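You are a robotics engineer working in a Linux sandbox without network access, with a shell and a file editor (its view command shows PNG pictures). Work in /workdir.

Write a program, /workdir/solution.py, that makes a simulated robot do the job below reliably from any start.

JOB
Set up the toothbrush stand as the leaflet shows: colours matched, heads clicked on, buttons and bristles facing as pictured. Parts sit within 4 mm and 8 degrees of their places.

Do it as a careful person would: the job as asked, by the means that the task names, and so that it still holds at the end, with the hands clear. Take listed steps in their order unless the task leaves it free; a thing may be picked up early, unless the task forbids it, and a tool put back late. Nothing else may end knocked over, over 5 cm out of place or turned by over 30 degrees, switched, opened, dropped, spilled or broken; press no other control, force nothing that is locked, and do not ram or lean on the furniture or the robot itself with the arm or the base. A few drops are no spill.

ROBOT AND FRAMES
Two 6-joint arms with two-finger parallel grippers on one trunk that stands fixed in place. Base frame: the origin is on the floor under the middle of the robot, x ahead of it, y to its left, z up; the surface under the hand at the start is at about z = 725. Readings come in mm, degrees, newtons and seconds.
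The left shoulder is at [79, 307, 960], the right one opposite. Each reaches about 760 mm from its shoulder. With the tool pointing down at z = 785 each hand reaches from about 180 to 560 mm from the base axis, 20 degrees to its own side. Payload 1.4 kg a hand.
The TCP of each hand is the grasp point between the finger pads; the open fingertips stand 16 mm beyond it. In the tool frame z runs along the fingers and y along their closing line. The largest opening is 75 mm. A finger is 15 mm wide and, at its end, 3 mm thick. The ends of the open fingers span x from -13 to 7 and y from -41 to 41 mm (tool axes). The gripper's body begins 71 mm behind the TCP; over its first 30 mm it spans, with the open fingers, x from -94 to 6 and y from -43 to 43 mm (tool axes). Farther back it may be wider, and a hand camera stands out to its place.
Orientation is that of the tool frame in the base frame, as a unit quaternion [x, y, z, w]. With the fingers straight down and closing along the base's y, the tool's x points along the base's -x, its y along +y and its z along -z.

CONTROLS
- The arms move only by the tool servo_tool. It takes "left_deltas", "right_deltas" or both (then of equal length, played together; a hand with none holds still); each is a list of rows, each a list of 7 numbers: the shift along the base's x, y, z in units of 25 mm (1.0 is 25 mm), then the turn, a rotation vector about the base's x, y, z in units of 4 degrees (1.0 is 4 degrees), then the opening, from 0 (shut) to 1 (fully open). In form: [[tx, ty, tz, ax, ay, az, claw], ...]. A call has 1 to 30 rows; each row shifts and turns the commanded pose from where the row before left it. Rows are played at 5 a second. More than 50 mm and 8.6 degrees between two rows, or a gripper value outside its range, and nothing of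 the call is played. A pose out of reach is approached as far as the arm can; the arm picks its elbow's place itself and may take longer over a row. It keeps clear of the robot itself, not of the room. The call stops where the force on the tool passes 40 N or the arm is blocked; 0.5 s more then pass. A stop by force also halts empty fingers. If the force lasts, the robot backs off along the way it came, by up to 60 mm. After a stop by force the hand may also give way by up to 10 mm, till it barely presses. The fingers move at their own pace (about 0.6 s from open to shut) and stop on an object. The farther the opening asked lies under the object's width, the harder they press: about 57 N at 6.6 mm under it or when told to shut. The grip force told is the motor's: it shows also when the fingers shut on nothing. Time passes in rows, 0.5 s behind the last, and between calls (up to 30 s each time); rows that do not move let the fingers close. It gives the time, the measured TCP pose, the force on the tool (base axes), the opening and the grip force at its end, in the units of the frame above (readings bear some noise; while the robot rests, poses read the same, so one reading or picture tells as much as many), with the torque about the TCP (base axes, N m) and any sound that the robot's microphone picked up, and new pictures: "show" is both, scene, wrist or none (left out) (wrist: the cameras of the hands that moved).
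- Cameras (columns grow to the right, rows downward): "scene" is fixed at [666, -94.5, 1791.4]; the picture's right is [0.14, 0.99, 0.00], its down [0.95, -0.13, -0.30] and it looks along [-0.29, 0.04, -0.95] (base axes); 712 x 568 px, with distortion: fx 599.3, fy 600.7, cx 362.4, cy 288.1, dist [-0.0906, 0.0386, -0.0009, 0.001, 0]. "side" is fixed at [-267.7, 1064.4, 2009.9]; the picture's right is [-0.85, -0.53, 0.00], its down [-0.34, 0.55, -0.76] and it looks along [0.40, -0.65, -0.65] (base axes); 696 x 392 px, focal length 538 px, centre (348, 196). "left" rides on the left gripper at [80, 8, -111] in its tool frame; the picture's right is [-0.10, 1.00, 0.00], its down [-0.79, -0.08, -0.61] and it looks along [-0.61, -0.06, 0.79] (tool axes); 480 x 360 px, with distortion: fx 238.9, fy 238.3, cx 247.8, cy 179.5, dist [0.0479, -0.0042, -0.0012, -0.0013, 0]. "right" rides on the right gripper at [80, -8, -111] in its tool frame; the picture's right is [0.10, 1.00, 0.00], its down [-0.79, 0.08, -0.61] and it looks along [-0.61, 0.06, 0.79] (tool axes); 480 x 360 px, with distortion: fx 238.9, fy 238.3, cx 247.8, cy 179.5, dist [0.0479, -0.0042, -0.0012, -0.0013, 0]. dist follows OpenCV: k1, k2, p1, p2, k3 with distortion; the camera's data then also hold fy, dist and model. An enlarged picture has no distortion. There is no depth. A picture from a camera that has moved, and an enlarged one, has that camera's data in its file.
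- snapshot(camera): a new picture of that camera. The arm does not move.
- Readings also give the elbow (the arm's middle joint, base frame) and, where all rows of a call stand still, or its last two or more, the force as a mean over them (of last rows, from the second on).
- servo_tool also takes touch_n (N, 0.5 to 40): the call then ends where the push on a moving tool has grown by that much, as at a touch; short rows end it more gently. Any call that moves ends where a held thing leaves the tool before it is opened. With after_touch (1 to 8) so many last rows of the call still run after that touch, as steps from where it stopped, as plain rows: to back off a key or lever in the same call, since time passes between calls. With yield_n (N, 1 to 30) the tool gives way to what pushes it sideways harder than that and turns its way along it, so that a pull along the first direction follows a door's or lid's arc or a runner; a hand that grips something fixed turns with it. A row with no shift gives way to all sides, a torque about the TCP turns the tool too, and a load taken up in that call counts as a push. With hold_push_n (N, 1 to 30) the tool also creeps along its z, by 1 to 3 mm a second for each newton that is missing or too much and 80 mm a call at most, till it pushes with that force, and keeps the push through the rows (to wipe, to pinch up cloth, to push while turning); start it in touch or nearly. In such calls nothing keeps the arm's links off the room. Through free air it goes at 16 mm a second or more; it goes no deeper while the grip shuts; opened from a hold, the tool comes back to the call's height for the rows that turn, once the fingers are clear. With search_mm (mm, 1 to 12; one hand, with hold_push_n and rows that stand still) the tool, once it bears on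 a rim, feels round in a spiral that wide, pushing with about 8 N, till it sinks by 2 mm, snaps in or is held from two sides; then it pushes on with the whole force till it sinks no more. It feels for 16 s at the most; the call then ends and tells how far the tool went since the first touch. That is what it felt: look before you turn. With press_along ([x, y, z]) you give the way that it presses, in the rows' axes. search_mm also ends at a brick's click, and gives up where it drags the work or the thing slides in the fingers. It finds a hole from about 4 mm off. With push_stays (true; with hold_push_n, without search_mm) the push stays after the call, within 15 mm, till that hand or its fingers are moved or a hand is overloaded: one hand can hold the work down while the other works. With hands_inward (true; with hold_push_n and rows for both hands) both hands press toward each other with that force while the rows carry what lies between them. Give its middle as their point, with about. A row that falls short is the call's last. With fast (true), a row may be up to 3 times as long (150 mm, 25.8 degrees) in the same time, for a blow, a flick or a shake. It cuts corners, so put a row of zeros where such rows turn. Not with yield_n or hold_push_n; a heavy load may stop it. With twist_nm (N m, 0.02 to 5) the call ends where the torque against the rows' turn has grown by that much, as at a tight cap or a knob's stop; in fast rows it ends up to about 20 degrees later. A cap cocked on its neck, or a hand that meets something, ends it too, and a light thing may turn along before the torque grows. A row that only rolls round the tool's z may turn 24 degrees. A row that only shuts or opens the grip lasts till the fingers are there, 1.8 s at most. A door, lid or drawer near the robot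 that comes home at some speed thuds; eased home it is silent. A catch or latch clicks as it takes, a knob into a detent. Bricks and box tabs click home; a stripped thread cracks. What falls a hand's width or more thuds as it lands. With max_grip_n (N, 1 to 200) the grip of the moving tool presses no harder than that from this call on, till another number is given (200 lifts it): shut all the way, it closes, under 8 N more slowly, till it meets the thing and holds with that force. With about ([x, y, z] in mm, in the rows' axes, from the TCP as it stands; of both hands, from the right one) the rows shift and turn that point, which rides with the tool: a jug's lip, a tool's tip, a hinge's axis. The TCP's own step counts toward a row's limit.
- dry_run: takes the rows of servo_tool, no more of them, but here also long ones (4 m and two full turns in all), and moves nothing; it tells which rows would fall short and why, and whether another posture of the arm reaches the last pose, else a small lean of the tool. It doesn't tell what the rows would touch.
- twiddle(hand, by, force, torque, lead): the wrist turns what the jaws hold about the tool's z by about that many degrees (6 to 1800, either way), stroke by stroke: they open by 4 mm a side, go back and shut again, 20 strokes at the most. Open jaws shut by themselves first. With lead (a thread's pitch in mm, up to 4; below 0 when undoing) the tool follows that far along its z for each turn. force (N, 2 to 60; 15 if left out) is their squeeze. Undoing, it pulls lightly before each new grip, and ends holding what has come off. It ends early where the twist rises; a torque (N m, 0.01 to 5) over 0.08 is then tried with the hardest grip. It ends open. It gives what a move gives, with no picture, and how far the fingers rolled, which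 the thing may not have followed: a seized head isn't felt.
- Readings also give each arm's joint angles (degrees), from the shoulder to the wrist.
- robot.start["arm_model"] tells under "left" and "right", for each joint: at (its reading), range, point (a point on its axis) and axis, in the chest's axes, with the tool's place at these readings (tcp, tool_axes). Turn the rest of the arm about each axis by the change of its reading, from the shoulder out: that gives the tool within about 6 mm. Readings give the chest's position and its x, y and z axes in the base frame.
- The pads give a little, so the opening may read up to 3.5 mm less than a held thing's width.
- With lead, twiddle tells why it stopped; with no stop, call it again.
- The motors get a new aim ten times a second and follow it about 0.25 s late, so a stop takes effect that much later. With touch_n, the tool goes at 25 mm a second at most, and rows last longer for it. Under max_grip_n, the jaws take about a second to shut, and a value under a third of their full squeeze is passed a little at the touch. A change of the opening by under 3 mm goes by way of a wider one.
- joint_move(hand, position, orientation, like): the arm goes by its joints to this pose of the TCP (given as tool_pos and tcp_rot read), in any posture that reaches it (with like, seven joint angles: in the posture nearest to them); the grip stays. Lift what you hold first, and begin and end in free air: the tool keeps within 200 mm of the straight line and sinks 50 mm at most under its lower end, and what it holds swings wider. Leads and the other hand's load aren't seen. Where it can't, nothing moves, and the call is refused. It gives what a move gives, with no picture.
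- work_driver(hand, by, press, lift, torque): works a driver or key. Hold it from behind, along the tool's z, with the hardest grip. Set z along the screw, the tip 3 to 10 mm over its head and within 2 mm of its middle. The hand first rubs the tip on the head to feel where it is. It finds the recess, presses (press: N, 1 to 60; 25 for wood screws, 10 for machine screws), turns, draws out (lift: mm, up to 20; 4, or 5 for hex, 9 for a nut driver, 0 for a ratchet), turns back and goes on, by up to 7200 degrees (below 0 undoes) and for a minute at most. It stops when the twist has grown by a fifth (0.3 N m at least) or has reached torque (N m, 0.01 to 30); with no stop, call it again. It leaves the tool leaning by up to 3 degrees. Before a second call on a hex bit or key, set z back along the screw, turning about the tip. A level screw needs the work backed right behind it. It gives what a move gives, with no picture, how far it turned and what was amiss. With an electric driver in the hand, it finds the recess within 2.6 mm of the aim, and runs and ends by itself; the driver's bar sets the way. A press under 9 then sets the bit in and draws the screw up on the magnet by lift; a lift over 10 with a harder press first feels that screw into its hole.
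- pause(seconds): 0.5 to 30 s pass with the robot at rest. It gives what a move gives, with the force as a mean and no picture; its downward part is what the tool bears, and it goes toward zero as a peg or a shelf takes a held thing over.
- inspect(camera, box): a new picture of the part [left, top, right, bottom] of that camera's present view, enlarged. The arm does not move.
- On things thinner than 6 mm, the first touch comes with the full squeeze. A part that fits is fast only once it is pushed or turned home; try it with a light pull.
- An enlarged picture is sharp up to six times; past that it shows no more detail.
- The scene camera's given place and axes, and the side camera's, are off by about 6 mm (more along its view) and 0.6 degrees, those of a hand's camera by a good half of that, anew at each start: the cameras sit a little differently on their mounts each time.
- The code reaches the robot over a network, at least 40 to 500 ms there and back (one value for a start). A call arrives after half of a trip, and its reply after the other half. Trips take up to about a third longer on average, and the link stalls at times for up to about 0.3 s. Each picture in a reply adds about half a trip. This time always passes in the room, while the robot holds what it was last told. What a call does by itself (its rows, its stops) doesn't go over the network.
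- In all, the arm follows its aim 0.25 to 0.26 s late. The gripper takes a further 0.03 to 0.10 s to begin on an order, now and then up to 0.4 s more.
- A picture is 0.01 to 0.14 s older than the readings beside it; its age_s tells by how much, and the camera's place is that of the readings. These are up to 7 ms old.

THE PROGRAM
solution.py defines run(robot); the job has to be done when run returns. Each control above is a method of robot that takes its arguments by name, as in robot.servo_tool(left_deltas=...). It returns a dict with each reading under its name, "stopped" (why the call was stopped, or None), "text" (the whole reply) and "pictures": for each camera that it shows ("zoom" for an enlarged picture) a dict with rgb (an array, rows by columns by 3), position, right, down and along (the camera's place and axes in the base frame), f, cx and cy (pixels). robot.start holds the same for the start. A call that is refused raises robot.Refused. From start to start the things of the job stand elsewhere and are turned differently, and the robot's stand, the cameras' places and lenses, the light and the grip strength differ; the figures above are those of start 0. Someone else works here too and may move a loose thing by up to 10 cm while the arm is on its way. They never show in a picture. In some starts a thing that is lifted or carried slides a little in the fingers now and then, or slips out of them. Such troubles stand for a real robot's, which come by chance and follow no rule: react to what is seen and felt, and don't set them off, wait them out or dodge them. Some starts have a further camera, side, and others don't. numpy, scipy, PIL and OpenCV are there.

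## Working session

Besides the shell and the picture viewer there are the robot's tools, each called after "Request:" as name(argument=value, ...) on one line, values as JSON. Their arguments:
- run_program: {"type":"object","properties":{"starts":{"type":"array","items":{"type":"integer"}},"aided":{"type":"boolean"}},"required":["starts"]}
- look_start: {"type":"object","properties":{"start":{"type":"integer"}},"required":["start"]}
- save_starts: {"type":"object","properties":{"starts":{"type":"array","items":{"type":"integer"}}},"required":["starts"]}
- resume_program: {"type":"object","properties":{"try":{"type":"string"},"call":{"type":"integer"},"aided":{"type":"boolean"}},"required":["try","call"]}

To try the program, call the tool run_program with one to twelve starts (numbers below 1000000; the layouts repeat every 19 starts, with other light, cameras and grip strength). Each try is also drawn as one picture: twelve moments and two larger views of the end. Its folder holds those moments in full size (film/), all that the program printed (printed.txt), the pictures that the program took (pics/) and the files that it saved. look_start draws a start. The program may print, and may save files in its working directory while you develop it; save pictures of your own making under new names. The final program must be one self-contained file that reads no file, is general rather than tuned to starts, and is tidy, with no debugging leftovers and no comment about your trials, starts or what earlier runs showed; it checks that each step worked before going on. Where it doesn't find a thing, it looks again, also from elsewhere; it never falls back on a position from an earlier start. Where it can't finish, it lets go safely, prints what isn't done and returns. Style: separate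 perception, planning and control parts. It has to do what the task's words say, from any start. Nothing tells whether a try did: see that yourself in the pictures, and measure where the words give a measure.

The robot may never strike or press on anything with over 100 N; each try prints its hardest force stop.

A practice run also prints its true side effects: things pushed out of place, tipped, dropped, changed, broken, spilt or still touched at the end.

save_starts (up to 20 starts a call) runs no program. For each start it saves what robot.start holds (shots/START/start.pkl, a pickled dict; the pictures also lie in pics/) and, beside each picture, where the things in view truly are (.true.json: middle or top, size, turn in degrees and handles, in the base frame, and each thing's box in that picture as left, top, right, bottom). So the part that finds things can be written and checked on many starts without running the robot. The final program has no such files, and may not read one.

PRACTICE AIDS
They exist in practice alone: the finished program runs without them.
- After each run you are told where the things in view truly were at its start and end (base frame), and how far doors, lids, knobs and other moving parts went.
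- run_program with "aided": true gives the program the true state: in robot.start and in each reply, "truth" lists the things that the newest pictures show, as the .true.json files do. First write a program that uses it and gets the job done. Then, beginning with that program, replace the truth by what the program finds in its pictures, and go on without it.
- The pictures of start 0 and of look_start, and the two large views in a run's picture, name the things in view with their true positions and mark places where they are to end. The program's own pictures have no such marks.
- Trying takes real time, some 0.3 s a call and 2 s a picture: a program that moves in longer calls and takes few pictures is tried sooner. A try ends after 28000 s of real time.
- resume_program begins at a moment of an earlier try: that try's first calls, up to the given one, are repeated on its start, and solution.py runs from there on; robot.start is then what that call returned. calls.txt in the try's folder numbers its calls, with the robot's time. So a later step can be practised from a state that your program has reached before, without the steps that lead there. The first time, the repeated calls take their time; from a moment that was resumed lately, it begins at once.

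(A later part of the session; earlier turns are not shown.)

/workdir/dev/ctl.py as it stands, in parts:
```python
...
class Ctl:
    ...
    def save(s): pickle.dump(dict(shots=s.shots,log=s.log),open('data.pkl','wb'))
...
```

View /workdir/tmp/ends030b.png

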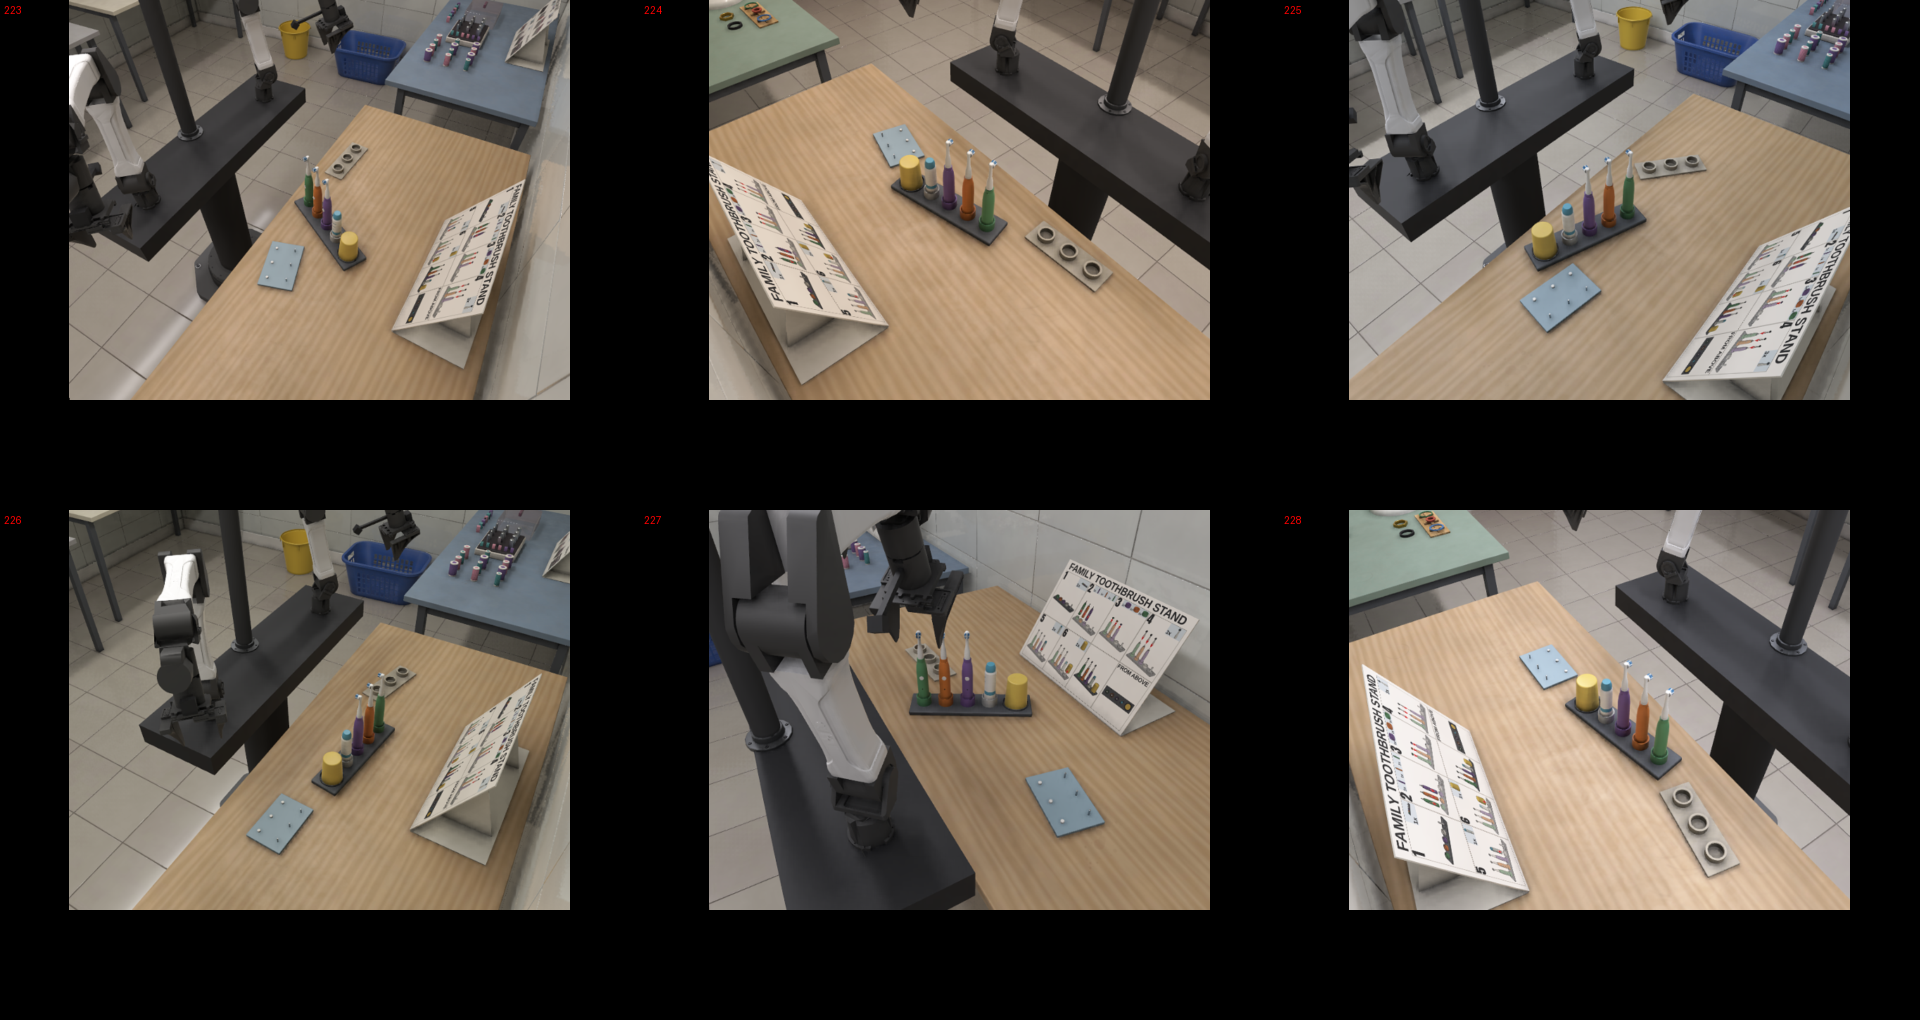

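```bash
cd /workdir; md5sum solution.py runs/029_start2*/solution.py runs/030_start2*/solution.py; python dev/lint.py 2>&1 | tail -5; grep -n -E "open\(|imread|imwrite|np\.load|np\.save|pickle|truth" solution.py | head; cat > tmp/ends2.py <<'EOF'
import glob
from PIL import Image, ImageDraw
W,H=320,250
o=Image.new('RGB',(W*6,H*6))
for r,s in enumerate(range(223,229)):
    for c,f in enumerate(sorted(glob.glob(f'runs/030_start{s}/pics/*_zoom.png'))[-6:]):
        im=Image.open(f).convert('RGB'); im.thumbnail((W,H))
        ImageDraw.Draw(im).text((4,4),f'{s} '+f.split('/')[-1],fill=(255,0,0)); o.paste(im,(W*c,H*r))
o.save('tmp/ends030c.png')
EOF
python tmp/ends2.py; for s in 219 220 221 222; do echo == $s; cat runs/029_start$s/printed.txt; done
```

```text
f7dab3d07dd1bf4eb3ebc535f2a38fba  solution.py
f7dab3d07dd1bf4eb3ebc535f2a38fba  runs/029_start219/solution.py
f7dab3d07dd1bf4eb3ebc535f2a38fba  runs/029_start220/solution.py
f7dab3d07dd1bf4eb3ebc535f2a38fba  runs/029_start221/solution.py
f7dab3d07dd1bf4eb3ebc535f2a38fba  runs/029_start222/solution.py
f7dab3d07dd1bf4eb3ebc535f2a38fba  runs/030_start223/solution.py
f7dab3d07dd1bf4eb3ebc535f2a38fba  runs/030_start224/solution.py
f7dab3d07dd1bf4eb3ebc535f2a38fba  runs/030_start225/solution.py
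f7dab3d07dd1bf4eb3ebc535f2a38fba  runs/030_start226/solution.py
f7dab3d07dd1bf4eb3ebc535f2a38fba  runs/030_start227/solution.py
f7dab3d07dd1bf4eb3ebc535f2a38fba  runs/030_start228/solution.py
shadows stand_back {'x', 'y'}
shadows look_over_table {'x', 'y'}
shadows insert {'x', 'y'}
shadows focus {'x', 'y'}
2936 lines
== 219
Trouble: stopped in row 8 (right hand): the held thing left the tool; the commanded pose is now the measured one.
The stand is set up.
== 220
Trouble: a pose is out of the right arm's reach.
Trouble: a pose is out of the right arm's reach.
Trouble: no free way for the left arm.
Trouble: no free way for the left arm.
Trouble: no free way for the left arm.
Trouble: no free way for the left arm.
The stand is set up.
== 221
The stand is set up.
== 222
The stand is set up.
```

View /workdir/tmp/ends030c.png

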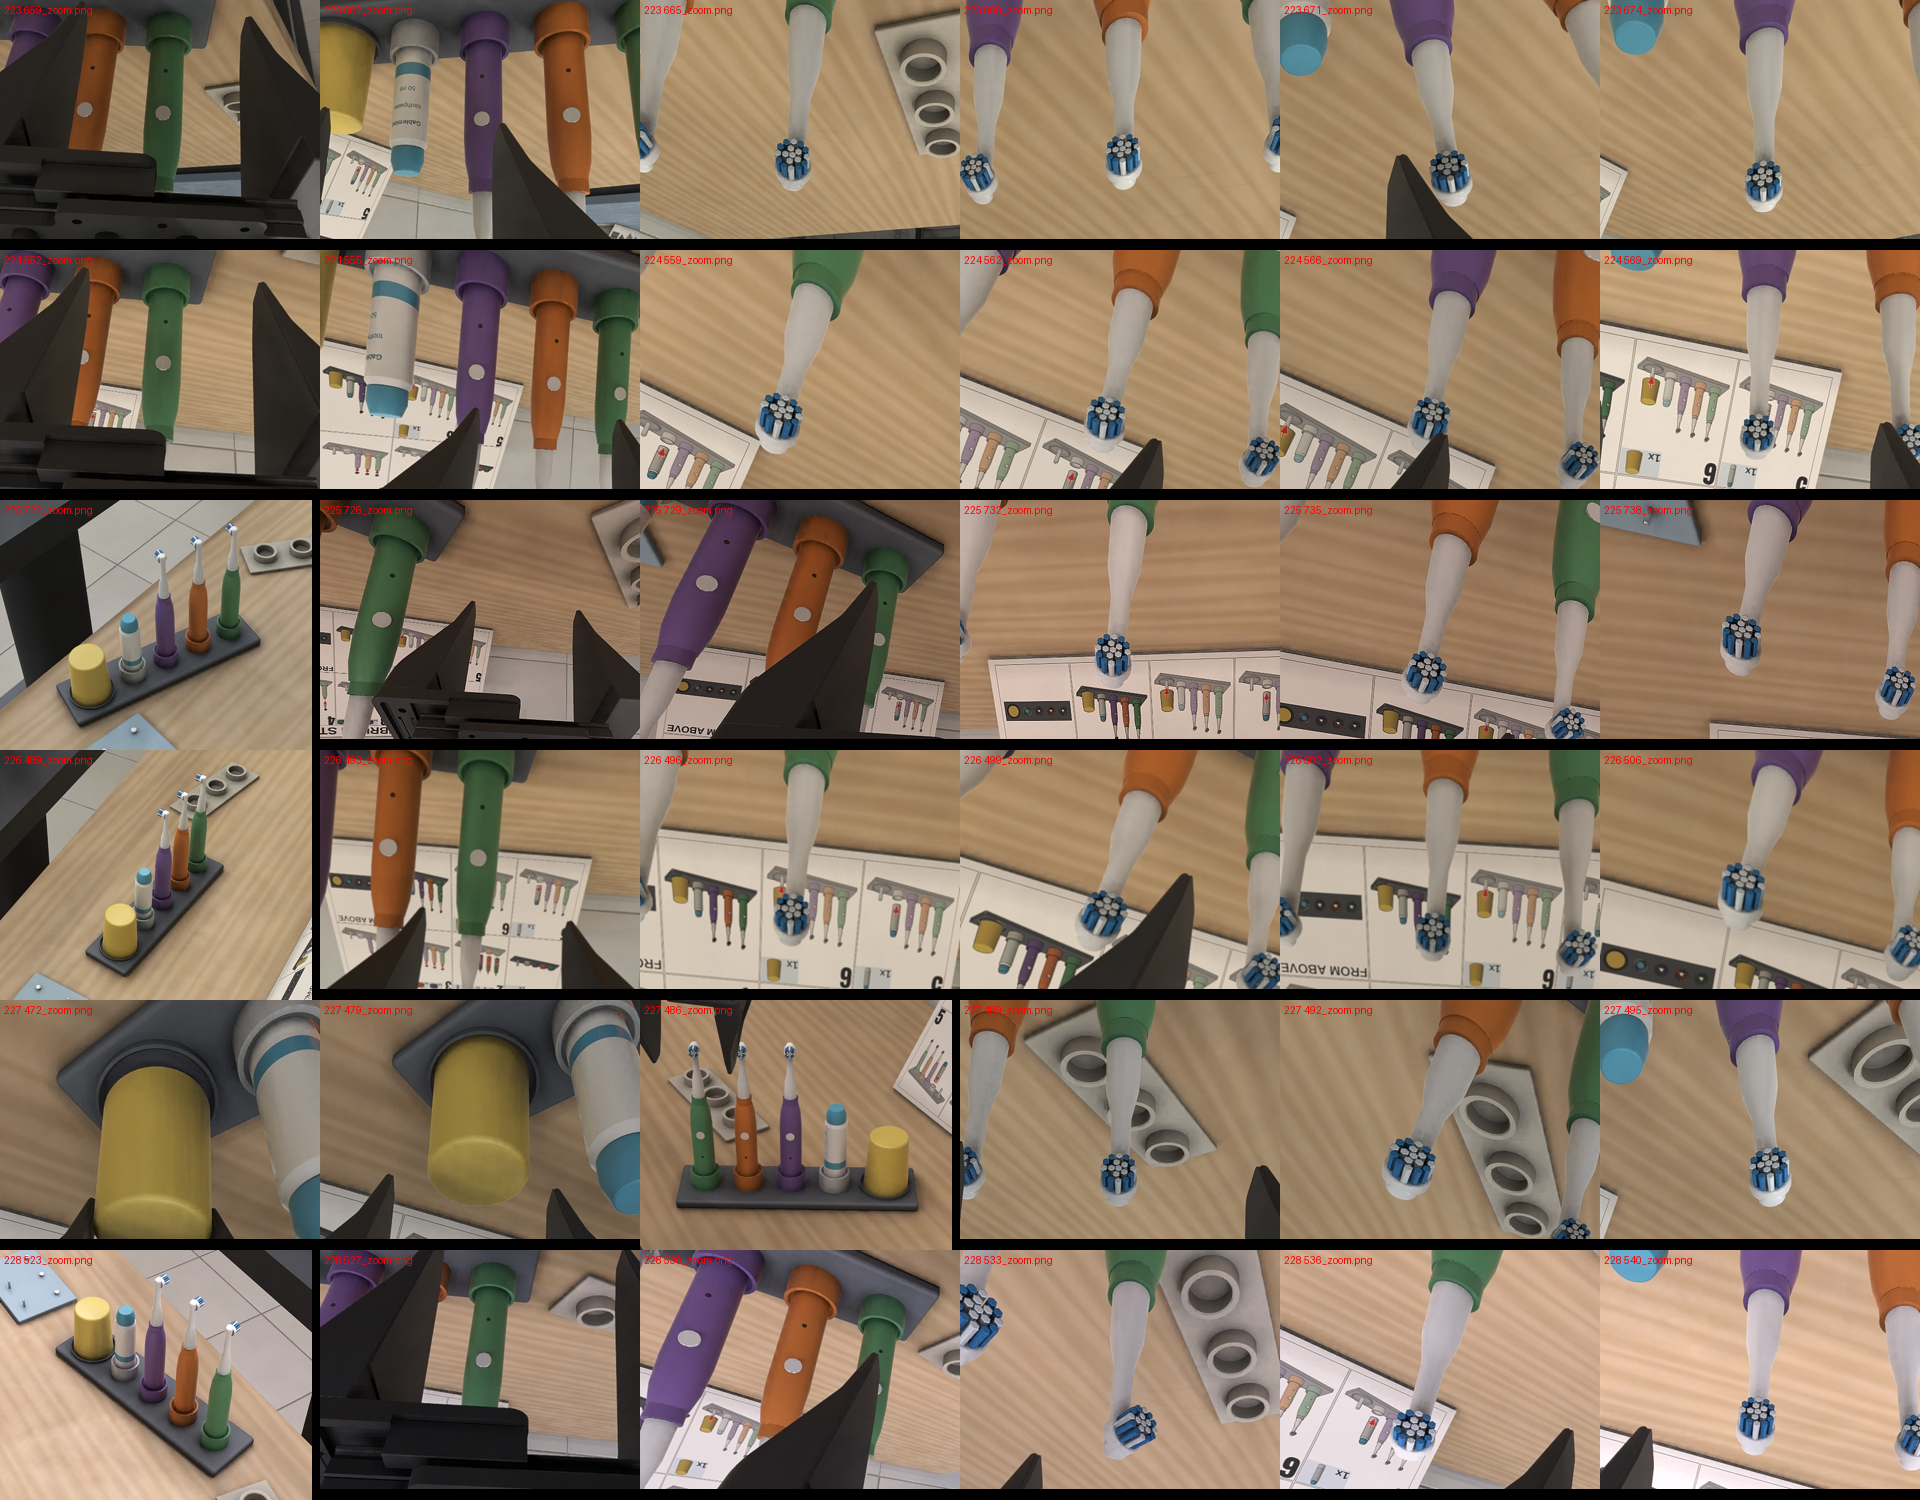

